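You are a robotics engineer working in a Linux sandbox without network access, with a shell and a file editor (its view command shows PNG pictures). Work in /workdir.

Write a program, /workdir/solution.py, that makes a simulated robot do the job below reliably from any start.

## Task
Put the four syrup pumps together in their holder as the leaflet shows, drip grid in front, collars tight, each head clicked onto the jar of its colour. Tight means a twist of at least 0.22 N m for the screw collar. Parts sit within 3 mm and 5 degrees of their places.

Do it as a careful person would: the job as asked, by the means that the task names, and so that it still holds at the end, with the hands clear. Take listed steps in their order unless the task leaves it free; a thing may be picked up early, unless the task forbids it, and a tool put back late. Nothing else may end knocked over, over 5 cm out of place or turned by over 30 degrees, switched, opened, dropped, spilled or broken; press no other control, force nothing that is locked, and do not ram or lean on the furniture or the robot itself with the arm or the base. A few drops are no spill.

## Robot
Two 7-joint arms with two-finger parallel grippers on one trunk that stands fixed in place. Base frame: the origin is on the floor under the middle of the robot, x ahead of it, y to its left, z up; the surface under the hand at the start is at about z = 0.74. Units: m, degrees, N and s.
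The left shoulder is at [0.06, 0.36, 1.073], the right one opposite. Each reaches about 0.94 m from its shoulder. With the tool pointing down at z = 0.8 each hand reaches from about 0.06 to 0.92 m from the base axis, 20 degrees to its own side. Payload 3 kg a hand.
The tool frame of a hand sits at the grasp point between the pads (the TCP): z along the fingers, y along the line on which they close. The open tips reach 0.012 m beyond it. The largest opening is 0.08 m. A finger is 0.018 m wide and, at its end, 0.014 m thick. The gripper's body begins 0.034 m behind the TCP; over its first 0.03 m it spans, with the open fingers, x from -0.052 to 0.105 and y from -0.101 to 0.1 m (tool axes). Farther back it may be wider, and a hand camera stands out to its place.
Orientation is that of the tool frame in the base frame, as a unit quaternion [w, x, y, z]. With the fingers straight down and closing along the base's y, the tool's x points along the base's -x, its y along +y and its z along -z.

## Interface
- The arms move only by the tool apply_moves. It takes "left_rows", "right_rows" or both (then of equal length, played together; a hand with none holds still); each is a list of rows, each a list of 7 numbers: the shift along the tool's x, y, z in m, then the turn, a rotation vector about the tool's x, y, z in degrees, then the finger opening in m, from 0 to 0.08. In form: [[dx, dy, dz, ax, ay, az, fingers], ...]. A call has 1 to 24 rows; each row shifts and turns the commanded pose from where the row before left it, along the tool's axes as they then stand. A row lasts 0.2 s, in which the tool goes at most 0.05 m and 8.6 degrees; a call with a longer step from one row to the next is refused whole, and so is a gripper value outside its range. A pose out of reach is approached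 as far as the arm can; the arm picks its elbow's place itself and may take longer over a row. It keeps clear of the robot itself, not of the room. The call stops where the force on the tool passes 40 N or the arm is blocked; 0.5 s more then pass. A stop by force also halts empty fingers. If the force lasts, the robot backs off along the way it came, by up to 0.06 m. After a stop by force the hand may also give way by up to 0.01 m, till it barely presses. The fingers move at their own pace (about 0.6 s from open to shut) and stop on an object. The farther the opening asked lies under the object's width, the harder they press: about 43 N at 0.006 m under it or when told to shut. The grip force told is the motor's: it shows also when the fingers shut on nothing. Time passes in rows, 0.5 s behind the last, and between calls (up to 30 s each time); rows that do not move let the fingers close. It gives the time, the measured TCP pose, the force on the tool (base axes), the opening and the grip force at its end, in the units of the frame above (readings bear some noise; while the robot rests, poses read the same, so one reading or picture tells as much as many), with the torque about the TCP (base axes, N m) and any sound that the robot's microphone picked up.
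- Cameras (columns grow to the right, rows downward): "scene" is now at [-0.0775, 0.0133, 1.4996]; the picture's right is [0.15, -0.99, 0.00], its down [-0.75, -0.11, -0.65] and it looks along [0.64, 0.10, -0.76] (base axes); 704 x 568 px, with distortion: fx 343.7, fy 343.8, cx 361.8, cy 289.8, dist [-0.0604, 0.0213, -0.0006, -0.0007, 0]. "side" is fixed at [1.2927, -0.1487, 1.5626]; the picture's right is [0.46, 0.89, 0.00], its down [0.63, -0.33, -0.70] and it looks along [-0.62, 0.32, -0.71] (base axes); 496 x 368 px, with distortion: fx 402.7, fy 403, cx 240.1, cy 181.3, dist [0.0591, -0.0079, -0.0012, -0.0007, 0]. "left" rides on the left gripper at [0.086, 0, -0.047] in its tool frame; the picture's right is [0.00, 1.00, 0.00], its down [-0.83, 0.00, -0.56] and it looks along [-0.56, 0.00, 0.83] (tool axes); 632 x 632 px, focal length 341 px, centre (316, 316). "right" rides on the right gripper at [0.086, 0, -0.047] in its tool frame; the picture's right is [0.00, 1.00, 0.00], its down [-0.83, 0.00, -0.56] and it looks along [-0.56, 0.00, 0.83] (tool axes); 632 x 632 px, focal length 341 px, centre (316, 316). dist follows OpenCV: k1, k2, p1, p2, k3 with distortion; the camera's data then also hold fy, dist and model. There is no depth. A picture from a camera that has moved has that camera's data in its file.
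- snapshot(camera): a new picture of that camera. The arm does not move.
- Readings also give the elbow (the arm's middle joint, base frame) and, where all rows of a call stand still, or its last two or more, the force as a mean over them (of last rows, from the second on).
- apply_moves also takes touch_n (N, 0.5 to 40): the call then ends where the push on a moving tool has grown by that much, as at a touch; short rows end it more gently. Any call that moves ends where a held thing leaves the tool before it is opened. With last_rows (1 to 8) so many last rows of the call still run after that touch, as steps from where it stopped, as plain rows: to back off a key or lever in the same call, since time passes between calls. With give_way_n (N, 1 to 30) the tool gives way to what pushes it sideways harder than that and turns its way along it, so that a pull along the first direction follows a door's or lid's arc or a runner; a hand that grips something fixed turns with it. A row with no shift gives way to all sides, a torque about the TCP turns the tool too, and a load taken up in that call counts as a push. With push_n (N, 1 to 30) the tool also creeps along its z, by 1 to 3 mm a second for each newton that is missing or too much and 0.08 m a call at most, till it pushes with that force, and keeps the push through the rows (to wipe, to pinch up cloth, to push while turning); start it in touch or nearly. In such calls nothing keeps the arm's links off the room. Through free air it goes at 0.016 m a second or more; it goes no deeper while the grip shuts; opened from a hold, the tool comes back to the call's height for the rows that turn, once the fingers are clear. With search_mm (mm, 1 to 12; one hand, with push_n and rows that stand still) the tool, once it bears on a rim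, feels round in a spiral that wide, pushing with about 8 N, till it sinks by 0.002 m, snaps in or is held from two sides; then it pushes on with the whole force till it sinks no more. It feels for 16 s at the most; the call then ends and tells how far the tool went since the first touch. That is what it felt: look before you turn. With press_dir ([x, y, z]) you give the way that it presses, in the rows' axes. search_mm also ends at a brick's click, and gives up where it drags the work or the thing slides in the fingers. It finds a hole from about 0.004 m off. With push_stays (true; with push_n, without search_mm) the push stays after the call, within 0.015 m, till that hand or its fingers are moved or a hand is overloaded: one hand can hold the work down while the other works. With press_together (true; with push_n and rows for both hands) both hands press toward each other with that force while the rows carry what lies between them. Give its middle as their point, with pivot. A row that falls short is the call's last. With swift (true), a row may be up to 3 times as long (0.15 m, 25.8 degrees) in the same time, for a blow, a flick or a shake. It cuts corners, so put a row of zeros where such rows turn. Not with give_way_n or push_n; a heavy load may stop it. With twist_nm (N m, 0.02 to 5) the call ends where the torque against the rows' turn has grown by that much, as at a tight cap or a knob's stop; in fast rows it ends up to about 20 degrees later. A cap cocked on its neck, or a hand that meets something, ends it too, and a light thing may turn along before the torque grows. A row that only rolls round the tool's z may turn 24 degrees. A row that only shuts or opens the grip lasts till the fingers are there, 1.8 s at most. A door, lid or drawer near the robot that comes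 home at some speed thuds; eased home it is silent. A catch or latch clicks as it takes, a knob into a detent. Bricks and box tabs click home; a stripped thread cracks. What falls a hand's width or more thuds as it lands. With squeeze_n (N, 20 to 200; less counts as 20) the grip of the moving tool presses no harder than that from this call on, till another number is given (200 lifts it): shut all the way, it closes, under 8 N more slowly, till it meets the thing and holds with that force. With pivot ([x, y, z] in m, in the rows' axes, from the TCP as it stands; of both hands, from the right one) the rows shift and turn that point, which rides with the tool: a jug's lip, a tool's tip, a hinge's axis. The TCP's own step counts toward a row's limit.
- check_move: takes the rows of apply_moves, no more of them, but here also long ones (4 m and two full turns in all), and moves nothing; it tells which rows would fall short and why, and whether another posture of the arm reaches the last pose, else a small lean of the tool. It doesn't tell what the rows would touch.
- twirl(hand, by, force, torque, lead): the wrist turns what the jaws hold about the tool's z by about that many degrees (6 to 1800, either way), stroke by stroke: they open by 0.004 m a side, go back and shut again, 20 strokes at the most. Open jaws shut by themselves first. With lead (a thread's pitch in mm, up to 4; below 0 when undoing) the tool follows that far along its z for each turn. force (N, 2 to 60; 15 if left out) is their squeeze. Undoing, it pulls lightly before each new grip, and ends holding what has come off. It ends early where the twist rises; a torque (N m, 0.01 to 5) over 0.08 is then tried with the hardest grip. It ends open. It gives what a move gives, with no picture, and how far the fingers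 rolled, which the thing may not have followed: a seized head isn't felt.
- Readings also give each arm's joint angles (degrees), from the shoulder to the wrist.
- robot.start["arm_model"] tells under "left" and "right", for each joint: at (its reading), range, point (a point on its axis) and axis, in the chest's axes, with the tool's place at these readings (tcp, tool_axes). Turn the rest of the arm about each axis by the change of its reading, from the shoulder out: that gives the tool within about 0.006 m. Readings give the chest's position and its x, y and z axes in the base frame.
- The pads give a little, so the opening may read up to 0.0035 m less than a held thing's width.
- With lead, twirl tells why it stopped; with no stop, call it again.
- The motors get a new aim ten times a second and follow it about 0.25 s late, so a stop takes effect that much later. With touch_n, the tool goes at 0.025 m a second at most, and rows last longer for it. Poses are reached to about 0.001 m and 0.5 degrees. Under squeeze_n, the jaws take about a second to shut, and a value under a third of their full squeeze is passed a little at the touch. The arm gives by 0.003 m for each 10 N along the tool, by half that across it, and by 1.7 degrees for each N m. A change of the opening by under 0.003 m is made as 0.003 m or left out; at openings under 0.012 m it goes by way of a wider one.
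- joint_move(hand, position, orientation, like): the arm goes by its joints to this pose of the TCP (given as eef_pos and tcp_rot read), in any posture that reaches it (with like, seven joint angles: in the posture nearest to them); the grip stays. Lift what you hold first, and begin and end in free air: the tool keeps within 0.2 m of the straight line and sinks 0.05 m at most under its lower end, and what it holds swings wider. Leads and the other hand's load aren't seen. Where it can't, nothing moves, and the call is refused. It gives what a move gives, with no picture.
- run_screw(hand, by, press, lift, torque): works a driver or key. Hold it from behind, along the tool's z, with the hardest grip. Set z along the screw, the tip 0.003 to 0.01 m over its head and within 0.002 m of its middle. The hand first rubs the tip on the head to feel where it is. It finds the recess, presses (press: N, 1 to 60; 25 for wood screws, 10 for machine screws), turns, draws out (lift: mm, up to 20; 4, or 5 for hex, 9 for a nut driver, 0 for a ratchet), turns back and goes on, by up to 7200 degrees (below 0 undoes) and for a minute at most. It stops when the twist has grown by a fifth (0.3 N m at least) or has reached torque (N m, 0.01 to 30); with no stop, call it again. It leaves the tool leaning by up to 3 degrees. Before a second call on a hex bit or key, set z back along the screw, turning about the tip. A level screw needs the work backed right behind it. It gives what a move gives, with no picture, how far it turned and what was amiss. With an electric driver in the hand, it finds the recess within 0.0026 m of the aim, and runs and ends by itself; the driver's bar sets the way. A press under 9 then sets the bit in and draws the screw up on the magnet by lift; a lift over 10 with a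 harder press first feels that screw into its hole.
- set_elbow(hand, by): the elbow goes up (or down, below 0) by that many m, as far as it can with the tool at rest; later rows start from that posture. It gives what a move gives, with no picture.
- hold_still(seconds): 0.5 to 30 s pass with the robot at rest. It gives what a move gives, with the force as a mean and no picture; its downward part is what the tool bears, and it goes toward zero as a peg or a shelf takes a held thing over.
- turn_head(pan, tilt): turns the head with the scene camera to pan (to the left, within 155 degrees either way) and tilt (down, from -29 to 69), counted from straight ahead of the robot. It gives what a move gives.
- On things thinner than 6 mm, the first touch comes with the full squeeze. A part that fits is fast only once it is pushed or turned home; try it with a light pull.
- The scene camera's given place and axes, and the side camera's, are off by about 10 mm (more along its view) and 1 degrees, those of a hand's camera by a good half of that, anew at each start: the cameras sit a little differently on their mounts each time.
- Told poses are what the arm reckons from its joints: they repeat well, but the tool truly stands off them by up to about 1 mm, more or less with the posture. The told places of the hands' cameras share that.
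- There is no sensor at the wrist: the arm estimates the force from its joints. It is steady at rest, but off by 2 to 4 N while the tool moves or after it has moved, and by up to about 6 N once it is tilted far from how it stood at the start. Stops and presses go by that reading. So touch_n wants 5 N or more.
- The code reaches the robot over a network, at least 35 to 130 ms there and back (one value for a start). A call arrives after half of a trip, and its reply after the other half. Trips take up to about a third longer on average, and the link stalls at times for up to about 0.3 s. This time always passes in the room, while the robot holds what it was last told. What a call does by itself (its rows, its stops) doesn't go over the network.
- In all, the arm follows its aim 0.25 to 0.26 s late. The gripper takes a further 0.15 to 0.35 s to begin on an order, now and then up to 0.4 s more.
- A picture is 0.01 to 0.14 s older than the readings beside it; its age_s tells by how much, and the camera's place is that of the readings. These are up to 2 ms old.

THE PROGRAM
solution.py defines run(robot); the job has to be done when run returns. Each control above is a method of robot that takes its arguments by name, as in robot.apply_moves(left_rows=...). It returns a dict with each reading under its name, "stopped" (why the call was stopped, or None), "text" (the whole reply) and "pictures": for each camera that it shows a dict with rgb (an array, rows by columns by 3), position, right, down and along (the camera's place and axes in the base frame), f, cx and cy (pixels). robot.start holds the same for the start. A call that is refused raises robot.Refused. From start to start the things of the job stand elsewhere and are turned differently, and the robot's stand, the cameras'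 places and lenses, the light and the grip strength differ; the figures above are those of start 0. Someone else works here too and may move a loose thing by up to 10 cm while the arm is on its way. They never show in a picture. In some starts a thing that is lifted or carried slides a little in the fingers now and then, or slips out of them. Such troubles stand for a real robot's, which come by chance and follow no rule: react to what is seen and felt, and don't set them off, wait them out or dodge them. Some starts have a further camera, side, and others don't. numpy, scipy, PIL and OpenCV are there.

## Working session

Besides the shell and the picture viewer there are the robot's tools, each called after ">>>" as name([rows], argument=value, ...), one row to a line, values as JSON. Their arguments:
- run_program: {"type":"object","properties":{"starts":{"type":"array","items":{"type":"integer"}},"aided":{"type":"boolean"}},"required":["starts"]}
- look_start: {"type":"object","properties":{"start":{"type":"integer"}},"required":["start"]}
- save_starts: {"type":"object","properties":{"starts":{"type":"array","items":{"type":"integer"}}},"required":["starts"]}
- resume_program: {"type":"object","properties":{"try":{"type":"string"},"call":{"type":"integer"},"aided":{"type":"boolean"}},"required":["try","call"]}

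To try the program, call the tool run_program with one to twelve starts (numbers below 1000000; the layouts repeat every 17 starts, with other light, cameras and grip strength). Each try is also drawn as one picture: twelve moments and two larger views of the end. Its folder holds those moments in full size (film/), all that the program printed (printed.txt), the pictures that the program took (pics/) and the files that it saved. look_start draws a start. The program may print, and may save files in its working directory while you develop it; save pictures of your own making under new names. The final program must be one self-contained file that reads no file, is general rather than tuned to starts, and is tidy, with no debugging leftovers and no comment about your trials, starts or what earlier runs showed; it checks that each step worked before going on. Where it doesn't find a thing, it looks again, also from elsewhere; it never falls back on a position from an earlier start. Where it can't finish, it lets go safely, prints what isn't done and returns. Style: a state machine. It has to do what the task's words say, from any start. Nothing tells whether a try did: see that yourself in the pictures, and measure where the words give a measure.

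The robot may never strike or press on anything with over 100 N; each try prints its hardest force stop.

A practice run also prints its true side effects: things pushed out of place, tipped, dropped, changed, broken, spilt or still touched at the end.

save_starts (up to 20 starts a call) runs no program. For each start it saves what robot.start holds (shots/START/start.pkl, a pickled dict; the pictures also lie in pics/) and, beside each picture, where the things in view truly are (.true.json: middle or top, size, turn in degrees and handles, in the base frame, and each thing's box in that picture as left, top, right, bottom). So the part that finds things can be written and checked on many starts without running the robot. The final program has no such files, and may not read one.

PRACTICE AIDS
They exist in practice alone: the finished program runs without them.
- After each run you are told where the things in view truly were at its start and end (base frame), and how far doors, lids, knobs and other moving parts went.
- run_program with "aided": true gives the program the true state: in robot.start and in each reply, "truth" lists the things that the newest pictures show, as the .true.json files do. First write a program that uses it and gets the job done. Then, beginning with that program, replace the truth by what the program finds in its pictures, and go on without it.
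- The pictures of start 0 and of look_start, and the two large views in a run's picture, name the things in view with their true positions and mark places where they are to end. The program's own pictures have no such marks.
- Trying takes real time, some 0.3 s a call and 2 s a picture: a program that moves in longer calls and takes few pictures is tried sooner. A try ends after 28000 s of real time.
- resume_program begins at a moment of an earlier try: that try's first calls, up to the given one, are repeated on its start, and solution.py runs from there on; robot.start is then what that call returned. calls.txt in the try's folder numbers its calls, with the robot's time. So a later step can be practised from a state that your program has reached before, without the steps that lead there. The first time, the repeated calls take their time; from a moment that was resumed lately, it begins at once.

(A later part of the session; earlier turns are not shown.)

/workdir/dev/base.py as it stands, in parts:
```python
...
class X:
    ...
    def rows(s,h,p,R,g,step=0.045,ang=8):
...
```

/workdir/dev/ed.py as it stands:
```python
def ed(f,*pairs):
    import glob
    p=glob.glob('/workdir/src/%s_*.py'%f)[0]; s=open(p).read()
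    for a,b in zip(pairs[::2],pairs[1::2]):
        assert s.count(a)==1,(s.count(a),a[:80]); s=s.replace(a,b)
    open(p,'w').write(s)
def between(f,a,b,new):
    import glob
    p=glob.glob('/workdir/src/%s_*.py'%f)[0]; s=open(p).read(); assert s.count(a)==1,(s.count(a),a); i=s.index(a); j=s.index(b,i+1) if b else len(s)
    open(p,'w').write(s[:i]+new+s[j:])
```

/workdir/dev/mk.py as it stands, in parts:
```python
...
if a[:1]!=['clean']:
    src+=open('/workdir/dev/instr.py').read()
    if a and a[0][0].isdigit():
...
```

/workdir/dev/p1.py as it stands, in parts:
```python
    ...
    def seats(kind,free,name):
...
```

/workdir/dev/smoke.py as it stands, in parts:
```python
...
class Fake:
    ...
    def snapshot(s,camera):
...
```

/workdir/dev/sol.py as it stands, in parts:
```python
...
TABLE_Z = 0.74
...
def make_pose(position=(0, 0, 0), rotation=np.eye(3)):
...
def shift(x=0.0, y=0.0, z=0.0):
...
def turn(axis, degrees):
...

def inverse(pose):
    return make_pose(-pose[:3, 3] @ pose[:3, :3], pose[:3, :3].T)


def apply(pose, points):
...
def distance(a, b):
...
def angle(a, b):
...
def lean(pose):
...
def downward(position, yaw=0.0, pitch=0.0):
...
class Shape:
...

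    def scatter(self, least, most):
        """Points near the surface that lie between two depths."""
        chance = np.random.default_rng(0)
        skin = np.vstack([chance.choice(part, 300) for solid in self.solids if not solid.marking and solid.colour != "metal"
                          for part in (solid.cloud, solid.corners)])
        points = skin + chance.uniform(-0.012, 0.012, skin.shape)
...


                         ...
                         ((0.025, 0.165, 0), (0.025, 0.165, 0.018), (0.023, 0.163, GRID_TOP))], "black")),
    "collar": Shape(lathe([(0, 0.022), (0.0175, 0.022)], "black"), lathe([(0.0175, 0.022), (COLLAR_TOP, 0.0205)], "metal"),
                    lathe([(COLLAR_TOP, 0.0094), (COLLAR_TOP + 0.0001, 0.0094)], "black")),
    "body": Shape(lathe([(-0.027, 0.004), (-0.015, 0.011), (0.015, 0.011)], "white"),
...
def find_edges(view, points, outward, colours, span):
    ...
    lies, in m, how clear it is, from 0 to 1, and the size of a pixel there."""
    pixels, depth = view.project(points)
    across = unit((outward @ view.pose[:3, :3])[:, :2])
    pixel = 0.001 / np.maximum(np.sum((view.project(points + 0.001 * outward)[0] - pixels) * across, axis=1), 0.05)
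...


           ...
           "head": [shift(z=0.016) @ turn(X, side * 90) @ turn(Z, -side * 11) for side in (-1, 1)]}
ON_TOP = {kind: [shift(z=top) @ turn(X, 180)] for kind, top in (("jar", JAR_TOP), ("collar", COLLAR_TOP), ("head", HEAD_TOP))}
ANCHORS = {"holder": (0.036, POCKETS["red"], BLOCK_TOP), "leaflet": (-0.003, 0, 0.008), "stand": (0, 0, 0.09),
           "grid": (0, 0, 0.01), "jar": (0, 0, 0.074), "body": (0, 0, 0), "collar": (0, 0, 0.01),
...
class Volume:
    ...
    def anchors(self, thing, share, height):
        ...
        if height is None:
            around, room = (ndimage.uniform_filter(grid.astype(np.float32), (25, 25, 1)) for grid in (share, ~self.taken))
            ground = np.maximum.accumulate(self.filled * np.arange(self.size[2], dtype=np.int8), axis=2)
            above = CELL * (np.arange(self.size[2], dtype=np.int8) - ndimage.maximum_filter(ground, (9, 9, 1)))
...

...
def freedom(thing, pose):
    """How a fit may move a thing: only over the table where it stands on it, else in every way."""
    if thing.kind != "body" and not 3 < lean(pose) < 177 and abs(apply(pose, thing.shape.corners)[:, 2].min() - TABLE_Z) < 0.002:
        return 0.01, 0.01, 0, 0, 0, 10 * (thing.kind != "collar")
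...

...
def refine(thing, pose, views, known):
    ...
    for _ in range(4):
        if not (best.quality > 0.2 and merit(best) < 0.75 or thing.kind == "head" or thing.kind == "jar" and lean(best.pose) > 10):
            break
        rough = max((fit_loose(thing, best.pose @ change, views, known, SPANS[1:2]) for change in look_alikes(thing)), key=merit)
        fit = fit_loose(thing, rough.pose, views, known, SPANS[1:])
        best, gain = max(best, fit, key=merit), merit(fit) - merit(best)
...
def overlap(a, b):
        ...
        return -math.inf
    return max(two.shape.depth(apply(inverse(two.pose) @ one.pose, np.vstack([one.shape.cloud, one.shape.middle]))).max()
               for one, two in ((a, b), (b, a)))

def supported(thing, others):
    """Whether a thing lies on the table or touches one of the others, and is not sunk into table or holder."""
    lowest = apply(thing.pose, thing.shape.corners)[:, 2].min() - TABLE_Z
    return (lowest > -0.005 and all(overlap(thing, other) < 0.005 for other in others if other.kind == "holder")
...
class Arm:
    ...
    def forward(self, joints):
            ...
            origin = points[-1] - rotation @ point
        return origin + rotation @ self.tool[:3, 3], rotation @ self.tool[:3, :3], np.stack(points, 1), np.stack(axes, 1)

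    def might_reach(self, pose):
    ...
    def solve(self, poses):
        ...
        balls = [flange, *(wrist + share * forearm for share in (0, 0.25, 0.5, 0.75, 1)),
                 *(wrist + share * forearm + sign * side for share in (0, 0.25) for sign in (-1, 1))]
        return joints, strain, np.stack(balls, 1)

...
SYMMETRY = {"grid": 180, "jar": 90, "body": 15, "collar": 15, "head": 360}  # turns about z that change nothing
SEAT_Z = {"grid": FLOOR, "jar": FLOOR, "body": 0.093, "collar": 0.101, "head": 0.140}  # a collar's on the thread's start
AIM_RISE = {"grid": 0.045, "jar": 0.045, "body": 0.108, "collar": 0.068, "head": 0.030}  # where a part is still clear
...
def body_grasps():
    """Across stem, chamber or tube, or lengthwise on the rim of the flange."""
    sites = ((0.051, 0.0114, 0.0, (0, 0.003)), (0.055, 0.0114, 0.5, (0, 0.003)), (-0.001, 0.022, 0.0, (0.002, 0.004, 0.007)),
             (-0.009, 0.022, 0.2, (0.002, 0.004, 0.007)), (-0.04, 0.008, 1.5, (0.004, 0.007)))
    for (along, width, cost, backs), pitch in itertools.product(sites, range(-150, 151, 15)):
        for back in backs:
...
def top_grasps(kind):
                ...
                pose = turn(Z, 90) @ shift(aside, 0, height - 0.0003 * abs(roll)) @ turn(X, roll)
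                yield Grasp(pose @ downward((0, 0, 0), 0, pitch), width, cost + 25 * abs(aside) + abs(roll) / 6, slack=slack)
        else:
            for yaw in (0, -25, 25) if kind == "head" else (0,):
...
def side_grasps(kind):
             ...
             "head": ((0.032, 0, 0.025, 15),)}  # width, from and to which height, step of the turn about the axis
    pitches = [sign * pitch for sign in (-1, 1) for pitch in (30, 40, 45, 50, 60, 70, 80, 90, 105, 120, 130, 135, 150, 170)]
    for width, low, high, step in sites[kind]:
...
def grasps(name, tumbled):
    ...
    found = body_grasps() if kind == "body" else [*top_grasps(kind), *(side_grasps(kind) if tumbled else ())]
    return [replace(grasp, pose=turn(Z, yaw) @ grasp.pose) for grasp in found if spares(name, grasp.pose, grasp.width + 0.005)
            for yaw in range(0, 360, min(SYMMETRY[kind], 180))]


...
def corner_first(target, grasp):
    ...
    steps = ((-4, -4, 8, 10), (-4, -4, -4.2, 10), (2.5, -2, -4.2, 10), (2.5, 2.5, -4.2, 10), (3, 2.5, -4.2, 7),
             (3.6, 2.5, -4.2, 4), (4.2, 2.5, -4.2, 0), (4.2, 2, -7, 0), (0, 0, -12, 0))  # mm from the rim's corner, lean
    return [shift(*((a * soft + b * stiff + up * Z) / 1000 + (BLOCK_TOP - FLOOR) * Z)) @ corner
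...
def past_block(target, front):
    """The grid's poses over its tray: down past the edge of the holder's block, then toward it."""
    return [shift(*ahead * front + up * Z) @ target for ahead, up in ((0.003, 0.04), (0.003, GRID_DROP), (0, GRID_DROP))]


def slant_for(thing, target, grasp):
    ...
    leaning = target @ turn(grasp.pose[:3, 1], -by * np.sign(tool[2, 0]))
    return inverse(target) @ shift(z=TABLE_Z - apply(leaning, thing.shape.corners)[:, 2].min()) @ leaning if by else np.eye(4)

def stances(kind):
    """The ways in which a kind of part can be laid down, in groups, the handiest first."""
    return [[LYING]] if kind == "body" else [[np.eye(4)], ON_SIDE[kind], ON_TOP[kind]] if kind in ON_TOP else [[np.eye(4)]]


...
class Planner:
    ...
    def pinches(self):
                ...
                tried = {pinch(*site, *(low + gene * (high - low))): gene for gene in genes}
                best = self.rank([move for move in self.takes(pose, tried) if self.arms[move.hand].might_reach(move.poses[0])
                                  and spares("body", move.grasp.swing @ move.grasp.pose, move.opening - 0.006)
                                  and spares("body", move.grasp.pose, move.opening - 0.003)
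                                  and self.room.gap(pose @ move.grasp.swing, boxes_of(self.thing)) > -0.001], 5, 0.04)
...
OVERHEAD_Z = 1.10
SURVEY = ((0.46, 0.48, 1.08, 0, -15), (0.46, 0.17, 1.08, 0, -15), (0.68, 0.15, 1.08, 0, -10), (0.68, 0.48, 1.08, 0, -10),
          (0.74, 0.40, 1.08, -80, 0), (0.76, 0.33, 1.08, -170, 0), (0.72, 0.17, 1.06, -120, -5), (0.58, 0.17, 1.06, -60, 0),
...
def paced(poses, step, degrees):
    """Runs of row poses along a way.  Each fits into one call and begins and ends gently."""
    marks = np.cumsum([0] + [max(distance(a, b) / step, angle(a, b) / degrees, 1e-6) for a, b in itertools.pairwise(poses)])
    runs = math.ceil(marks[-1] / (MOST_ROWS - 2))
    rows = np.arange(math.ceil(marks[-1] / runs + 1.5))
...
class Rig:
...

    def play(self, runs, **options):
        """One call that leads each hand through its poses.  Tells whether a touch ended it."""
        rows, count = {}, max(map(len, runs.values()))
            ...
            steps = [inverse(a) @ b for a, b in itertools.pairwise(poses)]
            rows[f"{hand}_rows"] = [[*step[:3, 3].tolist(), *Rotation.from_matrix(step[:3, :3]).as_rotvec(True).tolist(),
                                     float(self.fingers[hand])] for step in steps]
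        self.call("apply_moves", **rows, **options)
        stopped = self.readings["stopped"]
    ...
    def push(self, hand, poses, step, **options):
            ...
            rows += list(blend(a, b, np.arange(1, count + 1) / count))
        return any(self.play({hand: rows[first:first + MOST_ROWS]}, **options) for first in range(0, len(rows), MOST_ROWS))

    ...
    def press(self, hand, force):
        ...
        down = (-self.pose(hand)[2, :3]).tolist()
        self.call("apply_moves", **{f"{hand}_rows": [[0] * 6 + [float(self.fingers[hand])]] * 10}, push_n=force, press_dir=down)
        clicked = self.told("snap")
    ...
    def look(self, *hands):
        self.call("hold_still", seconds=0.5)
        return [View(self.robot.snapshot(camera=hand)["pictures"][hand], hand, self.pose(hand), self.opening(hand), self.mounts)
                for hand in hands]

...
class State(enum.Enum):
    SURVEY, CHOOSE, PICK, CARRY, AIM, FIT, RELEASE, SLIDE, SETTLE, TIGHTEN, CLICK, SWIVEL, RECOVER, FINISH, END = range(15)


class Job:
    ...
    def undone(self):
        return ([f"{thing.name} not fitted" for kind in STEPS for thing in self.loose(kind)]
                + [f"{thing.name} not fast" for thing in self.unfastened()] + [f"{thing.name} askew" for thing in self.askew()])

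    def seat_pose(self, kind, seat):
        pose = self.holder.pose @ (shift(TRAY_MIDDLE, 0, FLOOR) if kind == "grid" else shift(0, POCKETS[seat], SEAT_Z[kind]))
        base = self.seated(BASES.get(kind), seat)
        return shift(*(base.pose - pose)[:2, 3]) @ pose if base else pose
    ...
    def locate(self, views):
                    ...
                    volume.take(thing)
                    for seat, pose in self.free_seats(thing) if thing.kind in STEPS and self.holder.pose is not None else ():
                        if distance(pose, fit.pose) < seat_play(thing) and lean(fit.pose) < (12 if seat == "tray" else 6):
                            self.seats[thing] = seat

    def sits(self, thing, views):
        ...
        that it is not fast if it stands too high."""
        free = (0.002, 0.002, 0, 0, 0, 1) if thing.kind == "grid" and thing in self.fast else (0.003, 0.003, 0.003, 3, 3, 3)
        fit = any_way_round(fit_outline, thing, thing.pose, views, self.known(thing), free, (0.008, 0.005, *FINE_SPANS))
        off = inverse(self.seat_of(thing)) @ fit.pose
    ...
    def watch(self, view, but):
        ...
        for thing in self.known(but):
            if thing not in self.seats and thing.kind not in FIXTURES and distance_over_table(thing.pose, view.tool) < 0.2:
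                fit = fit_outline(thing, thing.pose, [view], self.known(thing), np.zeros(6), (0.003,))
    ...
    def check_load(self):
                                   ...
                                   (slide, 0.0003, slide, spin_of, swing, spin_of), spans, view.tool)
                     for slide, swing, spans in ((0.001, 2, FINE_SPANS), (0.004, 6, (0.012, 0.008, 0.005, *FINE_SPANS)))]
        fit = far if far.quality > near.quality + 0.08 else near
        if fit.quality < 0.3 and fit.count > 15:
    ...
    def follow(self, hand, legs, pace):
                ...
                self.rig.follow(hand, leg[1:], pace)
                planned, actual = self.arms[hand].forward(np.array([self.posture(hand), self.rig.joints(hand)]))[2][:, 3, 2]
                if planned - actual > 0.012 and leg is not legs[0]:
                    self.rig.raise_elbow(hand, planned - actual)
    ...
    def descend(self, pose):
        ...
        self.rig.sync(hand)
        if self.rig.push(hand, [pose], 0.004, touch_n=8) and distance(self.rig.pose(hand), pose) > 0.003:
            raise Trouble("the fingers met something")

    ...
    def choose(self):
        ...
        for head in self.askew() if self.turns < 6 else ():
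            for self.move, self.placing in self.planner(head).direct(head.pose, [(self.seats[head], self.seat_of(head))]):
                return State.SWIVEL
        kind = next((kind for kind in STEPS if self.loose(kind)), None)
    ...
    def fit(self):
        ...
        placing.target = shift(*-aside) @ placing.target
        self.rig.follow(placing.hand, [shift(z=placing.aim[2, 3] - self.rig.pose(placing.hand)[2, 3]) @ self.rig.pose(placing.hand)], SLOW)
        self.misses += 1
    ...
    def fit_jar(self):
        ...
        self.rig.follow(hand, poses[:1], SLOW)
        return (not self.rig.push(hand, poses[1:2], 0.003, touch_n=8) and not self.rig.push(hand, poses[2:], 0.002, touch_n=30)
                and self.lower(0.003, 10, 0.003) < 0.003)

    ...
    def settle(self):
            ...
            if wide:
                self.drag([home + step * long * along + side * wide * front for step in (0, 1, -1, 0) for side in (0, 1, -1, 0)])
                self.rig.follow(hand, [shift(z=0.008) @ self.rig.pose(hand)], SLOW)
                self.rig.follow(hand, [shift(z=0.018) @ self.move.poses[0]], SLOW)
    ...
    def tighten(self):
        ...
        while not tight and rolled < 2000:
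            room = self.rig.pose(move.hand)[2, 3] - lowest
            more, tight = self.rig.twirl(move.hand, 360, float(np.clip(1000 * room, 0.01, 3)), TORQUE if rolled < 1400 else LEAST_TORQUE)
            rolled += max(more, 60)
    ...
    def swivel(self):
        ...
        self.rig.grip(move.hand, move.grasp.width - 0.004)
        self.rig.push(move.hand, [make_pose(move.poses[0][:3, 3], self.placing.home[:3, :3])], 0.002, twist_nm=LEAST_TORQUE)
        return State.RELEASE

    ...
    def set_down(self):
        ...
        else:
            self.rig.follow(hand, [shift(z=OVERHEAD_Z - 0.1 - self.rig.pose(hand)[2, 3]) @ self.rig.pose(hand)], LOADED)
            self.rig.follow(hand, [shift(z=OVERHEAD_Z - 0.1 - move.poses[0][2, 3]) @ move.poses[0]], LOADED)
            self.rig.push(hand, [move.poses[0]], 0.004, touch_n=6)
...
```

```bash
cd /workdir/dev; cp -r ../src /workdir/dev/src_before_tidy; cat > /tmp/e.py <<'EOF'
import sys; sys.path.insert(0,'/workdir/dev')
from ed import *
ed('a','''        skin = np.vstack([chance.choice(part, 300) for solid in self.solids if not solid.marking and solid.colour != "metal"
                          for part in (solid.cloud, solid.corners)])''','''        solids = [solid for solid in self.solids if not solid.marking and solid.colour != "metal"]
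        skin = np.vstack([chance.choice(part, 300) for solid in solids for part in (solid.cloud, solid.corners)])''',
'''"black"), lathe([(0.0175, 0.022), (COLLAR_TOP, 0.0205)], "metal"),''','''"black"),
                    lathe([(0.0175, 0.022), (COLLAR_TOP, 0.0205)], "metal"),''',
'''def inverse(pose):''','''def at_height(pose, height):
    return shift(z=height - pose[2, 3]) @ pose


def inverse(pose):''',
'''    def scatter(self, least, most):''','''    def height(self, pose):
        """How far the lowest point is above the table."""
        return apply(pose, self.corners)[:, 2].min() - TABLE_Z

    def scatter(self, least, most):''')
ed('b','''    pixels, depth = view.project(points)
    across''','''    pixels = view.project(points)[0]
    across''')
ed('d','''turn(X, 180)] for kind, top in (("jar"''','''turn(X, 180)]
          for kind, top in (("jar"''','''(25, 25, 1)) for grid in (share, ~self.taken))''','''(25, 25, 1))
                            for grid in (share, ~self.taken))''',
'abs(apply(pose, thing.shape.corners)[:, 2].min() - TABLE_Z) < 0.002','abs(thing.shape.height(pose)) < 0.002',
'apply(thing.pose, thing.shape.corners)[:, 2].min() - TABLE_Z','thing.shape.height(thing.pose)',
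'''        if not (best.quality > 0.2 and merit(best) < 0.75 or thing.kind == "head" or thing.kind == "jar" and lean(best.pose) > 10):
''','''        misleading = thing.kind == "head" or thing.kind == "jar" and lean(best.pose) > 10
        if not (misleading or best.quality > 0.2 and merit(best) < 0.75):
''','''known, SPANS[1:2]) for change in look_alikes(thing)), key=merit)''','''known, SPANS[1:2])
                     for change in look_alikes(thing)), key=merit)''',
'''    return max(two.shape.depth(apply(inverse(two.pose) @ one.pose, np.vstack([one.shape.cloud, one.shape.middle]))).max()
''','''    return max(two.shape.depth(apply(inverse(two.pose) @ one.pose, np.r_[one.shape.cloud, [one.shape.middle]])).max()
''')
ed('e','''        return origin + rotation @ self.tool[:3, 3], rotation @ self.tool[:3, :3], np.stack(points, 1), np.stack(axes, 1)
''','''        place = origin + rotation @ self.tool[:3, 3]
        return place, rotation @ self.tool[:3, :3], np.stack(points, 1), np.stack(axes, 1)
''',"# a collar's on the thread's start","# a collar's while loose",
'''    sites = ((0.051, 0.0114, 0.0, (0, 0.003)), (0.055, 0.0114, 0.5, (0, 0.003)), (-0.001, 0.022, 0.0, (0.002, 0.004, 0.007)),
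             (-0.009, 0.022, 0.2, (0.002, 0.004, 0.007)), (-0.04, 0.008, 1.5, (0.004, 0.007)))''','''    sites = ((0.051, 0.0114, 0.0, (0, 0.003)), (0.055, 0.0114, 0.5, (0, 0.003)),
             (-0.001, 0.022, 0.0, (0.002, 0.004, 0.007)), (-0.009, 0.022, 0.2, (0.002, 0.004, 0.007)),
             (-0.04, 0.008, 1.5, (0.004, 0.007)))''',
'''                yield Grasp(pose @ downward((0, 0, 0), 0, pitch), width, cost + 25 * abs(aside) + abs(roll) / 6, slack=slack)
''','''                extra = 25 * abs(aside) + abs(roll) / 6
                yield Grasp(pose @ downward((0, 0, 0), 0, pitch), width, cost + extra, slack=slack)
''','''for sign in (-1, 1) for pitch in (30,''','''for sign in (-1, 1)
               for pitch in (30,''',
'''@ grasp.pose) for grasp in found if spares(name, grasp.pose, grasp.width + 0.005)
''','''@ grasp.pose)
            for grasp in found if spares(name, grasp.pose, grasp.width + 0.005)
''','''(0, 0, -12, 0))  # mm from the rim's corner, lean''','''(0, 0, -12, 0))  # mm from the corner, lean''',
'''    return [shift(*ahead * front + up * Z) @ target for ahead, up in ((0.003, 0.04), (0.003, GRID_DROP), (0, GRID_DROP))]
''','''    steps = (0.003, 0.04), (0.003, GRID_DROP), (0, GRID_DROP)
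    return [shift(*ahead * front + up * Z) @ target for ahead, up in steps]
''','shift(z=TABLE_Z - apply(leaning, thing.shape.corners)[:, 2].min())','shift(z=-thing.shape.height(leaning))',
'''    return [[LYING]] if kind == "body" else [[np.eye(4)], ON_SIDE[kind], ON_TOP[kind]] if kind in ON_TOP else [[np.eye(4)]]
''','''    if kind in ON_TOP:
        return [[np.eye(4)], ON_SIDE[kind], ON_TOP[kind]]
    return [[LYING if kind == "body" else np.eye(4)]]
''','''self.takes(pose, tried) if self.arms[move.hand].might_reach(move.poses[0])
''','''self.takes(pose, tried)
                                  if self.arms[move.hand].might_reach(move.poses[0])
''')
between('f','SURVEY = (','PARK =','''# The left hand's places, each with yaw and pitch; the right hand mirrors them.
SURVEY = ((0.46, 0.48, 1.08, 0, -15), (0.46, 0.17, 1.08, 0, -15), (0.68, 0.15, 1.08, 0, -10),
          (0.68, 0.48, 1.08, 0, -10), (0.74, 0.40, 1.08, -80, 0), (0.76, 0.33, 1.08, -170, 0),
          (0.72, 0.17, 1.06, -120, -5), (0.58, 0.17, 1.06, -60, 0), (0.55, 0.30, 1.08, 30, 0))
''')
ed('f','''    marks = np.cumsum([0] + [max(distance(a, b) / step, angle(a, b) / degrees, 1e-6) for a, b in itertools.pairwise(poses)])
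''','''    lengths = [max(distance(a, b) / step, angle(a, b) / degrees, 1e-6) for a, b in itertools.pairwise(poses)]
    marks = np.cumsum([0, *lengths])
''','''            rows[f"{hand}_rows"] = [[*step[:3, 3].tolist(), *Rotation.from_matrix(step[:3, :3]).as_rotvec(True).tolist(),
                                     float(self.fingers[hand])] for step in steps]
''','''            rows[f"{hand}_rows"] = [self.row(hand, step) for step in steps]
''','''    def play(self, runs, **options):''','''    def row(self, hand, step):
        return np.r_[step[:3, 3], Rotation.from_matrix(step[:3, :3]).as_rotvec(True), self.fingers[hand]].tolist()

    def play(self, runs, **options):''','''**options) for first in range(0, len(rows), MOST_ROWS))''','''**options)
                   for first in range(0, len(rows), MOST_ROWS))''','[[0] * 6 + [float(self.fingers[hand])]] * 10','[self.row(hand, np.eye(4))] * 10',
'''        return [View(self.robot.snapshot(camera=hand)["pictures"][hand], hand, self.pose(hand), self.opening(hand), self.mounts)
                for hand in hands]''','''        pictures = {hand: self.robot.snapshot(camera=hand)["pictures"][hand] for hand in hands}
        return [View(pictures[hand], hand, self.pose(hand), self.opening(hand), self.mounts) for hand in hands]''')
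ed('g','''    SURVEY, CHOOSE, PICK, CARRY, AIM, FIT, RELEASE, SLIDE, SETTLE, TIGHTEN, CLICK, SWIVEL, RECOVER, FINISH, END = range(15)
''','''    SURVEY = enum.auto()  # look at the whole table
    CHOOSE = enum.auto()  # plan the next move
    PICK = enum.auto()  # take a loose part
    CARRY = enum.auto()  # bring it over its seat or a free place
    AIM = enum.auto()  # line it up by sight
    FIT = enum.auto()  # lower it by feel
    RELEASE = enum.auto()  # let go, and see that it stays
    SLIDE = enum.auto()  # drag the grid to where it can be taken
    SETTLE = enum.auto()  # bring the grid down into its tray
    TIGHTEN = enum.auto()  # screw a collar tight
    CLICK = enum.auto()  # press a head home
    SWIVEL = enum.auto()  # turn a spout to the front
    RECOVER = enum.auto()  # free the hand after a step that did not work
    FINISH = enum.auto()  # take the hands away
    END = enum.auto()
''','''for thing in self.unfastened()] + [f"{thing.name} askew"''','''for thing in self.unfastened()]
                + [f"{thing.name} askew"''',
'''        pose = self.holder.pose @ (shift(TRAY_MIDDLE, 0, FLOOR) if kind == "grid" else shift(0, POCKETS[seat], SEAT_Z[kind]))
''','''        place = (TRAY_MIDDLE, 0) if kind == "grid" else (0, POCKETS[seat])
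        pose = self.holder.pose @ shift(*place, SEAT_Z[kind])
''','''                    for seat, pose in self.free_seats(thing) if thing.kind in STEPS and self.holder.pose is not None else ():
                        if distance(pose, fit.pose) < seat_play(thing) and lean(fit.pose) < (12 if seat == "tray" else 6):
                            self.seats[thing] = seat
''','''                    if thing.kind in STEPS and self.holder.pose is not None:
                        self.note_seat(thing)

    def note_seat(self, thing):
        """Counts a part as fitted if it is found in one of its seats."""
        for seat, pose in self.free_seats(thing):
            if distance(pose, thing.pose) < seat_play(thing) and lean(thing.pose) < (12 if seat == "tray" else 6):
                self.seats[thing] = seat
''','''        free = (0.002, 0.002, 0, 0, 0, 1) if thing.kind == "grid" and thing in self.fast else (0.003, 0.003, 0.003, 3, 3, 3)
''','''        level = thing.kind == "grid" and thing in self.fast
        free = (0.002, 0.002, 0, 0, 0, 1) if level else (0.003, 0.003, 0.003, 3, 3, 3)
''','''            if thing not in self.seats and thing.kind not in FIXTURES and distance_over_table(thing.pose, view.tool) < 0.2:''','''            if thing not in self.seats and thing.kind in STEPS and distance_over_table(thing.pose, view.tool) < 0.2:''',
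'''((0.001, 2, FINE_SPANS), (0.004, 6, (0.012''','''((0.001, 2, FINE_SPANS),
                                                 (0.004, 6, (0.012''',
'''                planned, actual = self.arms[hand].forward(np.array([self.posture(hand), self.rig.joints(hand)]))[2][:, 3, 2]
''','''                postures = np.array([self.posture(hand), self.rig.joints(hand)])
                planned, actual = self.arms[hand].forward(postures)[2][:, 3, 2]  # the elbow's heights
''','''            for self.move, self.placing in self.planner(head).direct(head.pose, [(self.seats[head], self.seat_of(head))]):
''','''            seat = self.seats[head], self.seat_of(head)
            for self.move, self.placing in self.planner(head).direct(head.pose, [seat]):
''','[shift(z=placing.aim[2, 3] - self.rig.pose(placing.hand)[2, 3]) @ self.rig.pose(placing.hand)]','[at_height(self.rig.pose(placing.hand), placing.aim[2, 3])]',
'''touch_n=8) and not self.rig.push(hand, poses[2:], 0.002, touch_n=30)
                and self.lower''','''touch_n=8)
                and not self.rig.push(hand, poses[2:], 0.002, touch_n=30) and self.lower''',
'''side * wide * front for step in''','''side * wide * front
                           for step in''',
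'''            room = self.rig.pose(move.hand)[2, 3] - lowest
            more, tight = self.rig.twirl(move.hand, 360, float(np.clip(1000 * room, 0.01, 3)), TORQUE''','''            lead = float(np.clip(1000 * (self.rig.pose(move.hand)[2, 3] - lowest), 0.01, 3))
            more, tight = self.rig.twirl(move.hand, 360, lead, TORQUE''',
'''        self.rig.push(move.hand, [make_pose(move.poses[0][:3, 3], self.placing.home[:3, :3])], 0.002, twist_nm=LEAST_TORQUE)
''','''        turned = make_pose(move.poses[0][:3, 3], self.placing.home[:3, :3])
        self.rig.push(move.hand, [turned], 0.002, twist_nm=LEAST_TORQUE)
''','[shift(z=OVERHEAD_Z - 0.1 - self.rig.pose(hand)[2, 3]) @ self.rig.pose(hand)]','[at_height(self.rig.pose(hand), OVERHEAD_Z - 0.1)]',
'[shift(z=OVERHEAD_Z - 0.1 - move.poses[0][2, 3]) @ move.poses[0]]','[at_height(move.poses[0], OVERHEAD_Z - 0.1)]')
EOF
python /tmp/e.py && python unused.py; awk 'length>120{print substr(FILENAME,8,1) FNR ":" $0}' ../src/*.py; python mk.py && python smoke.py
```

```text
unused: []
undefined: set()
smoke ok
37   plan PICK right body [ 0.838 -0.002  0.778] lean22 c2.1 [ 6. -0. -6.] skew0 None c2.6 cpu2
```

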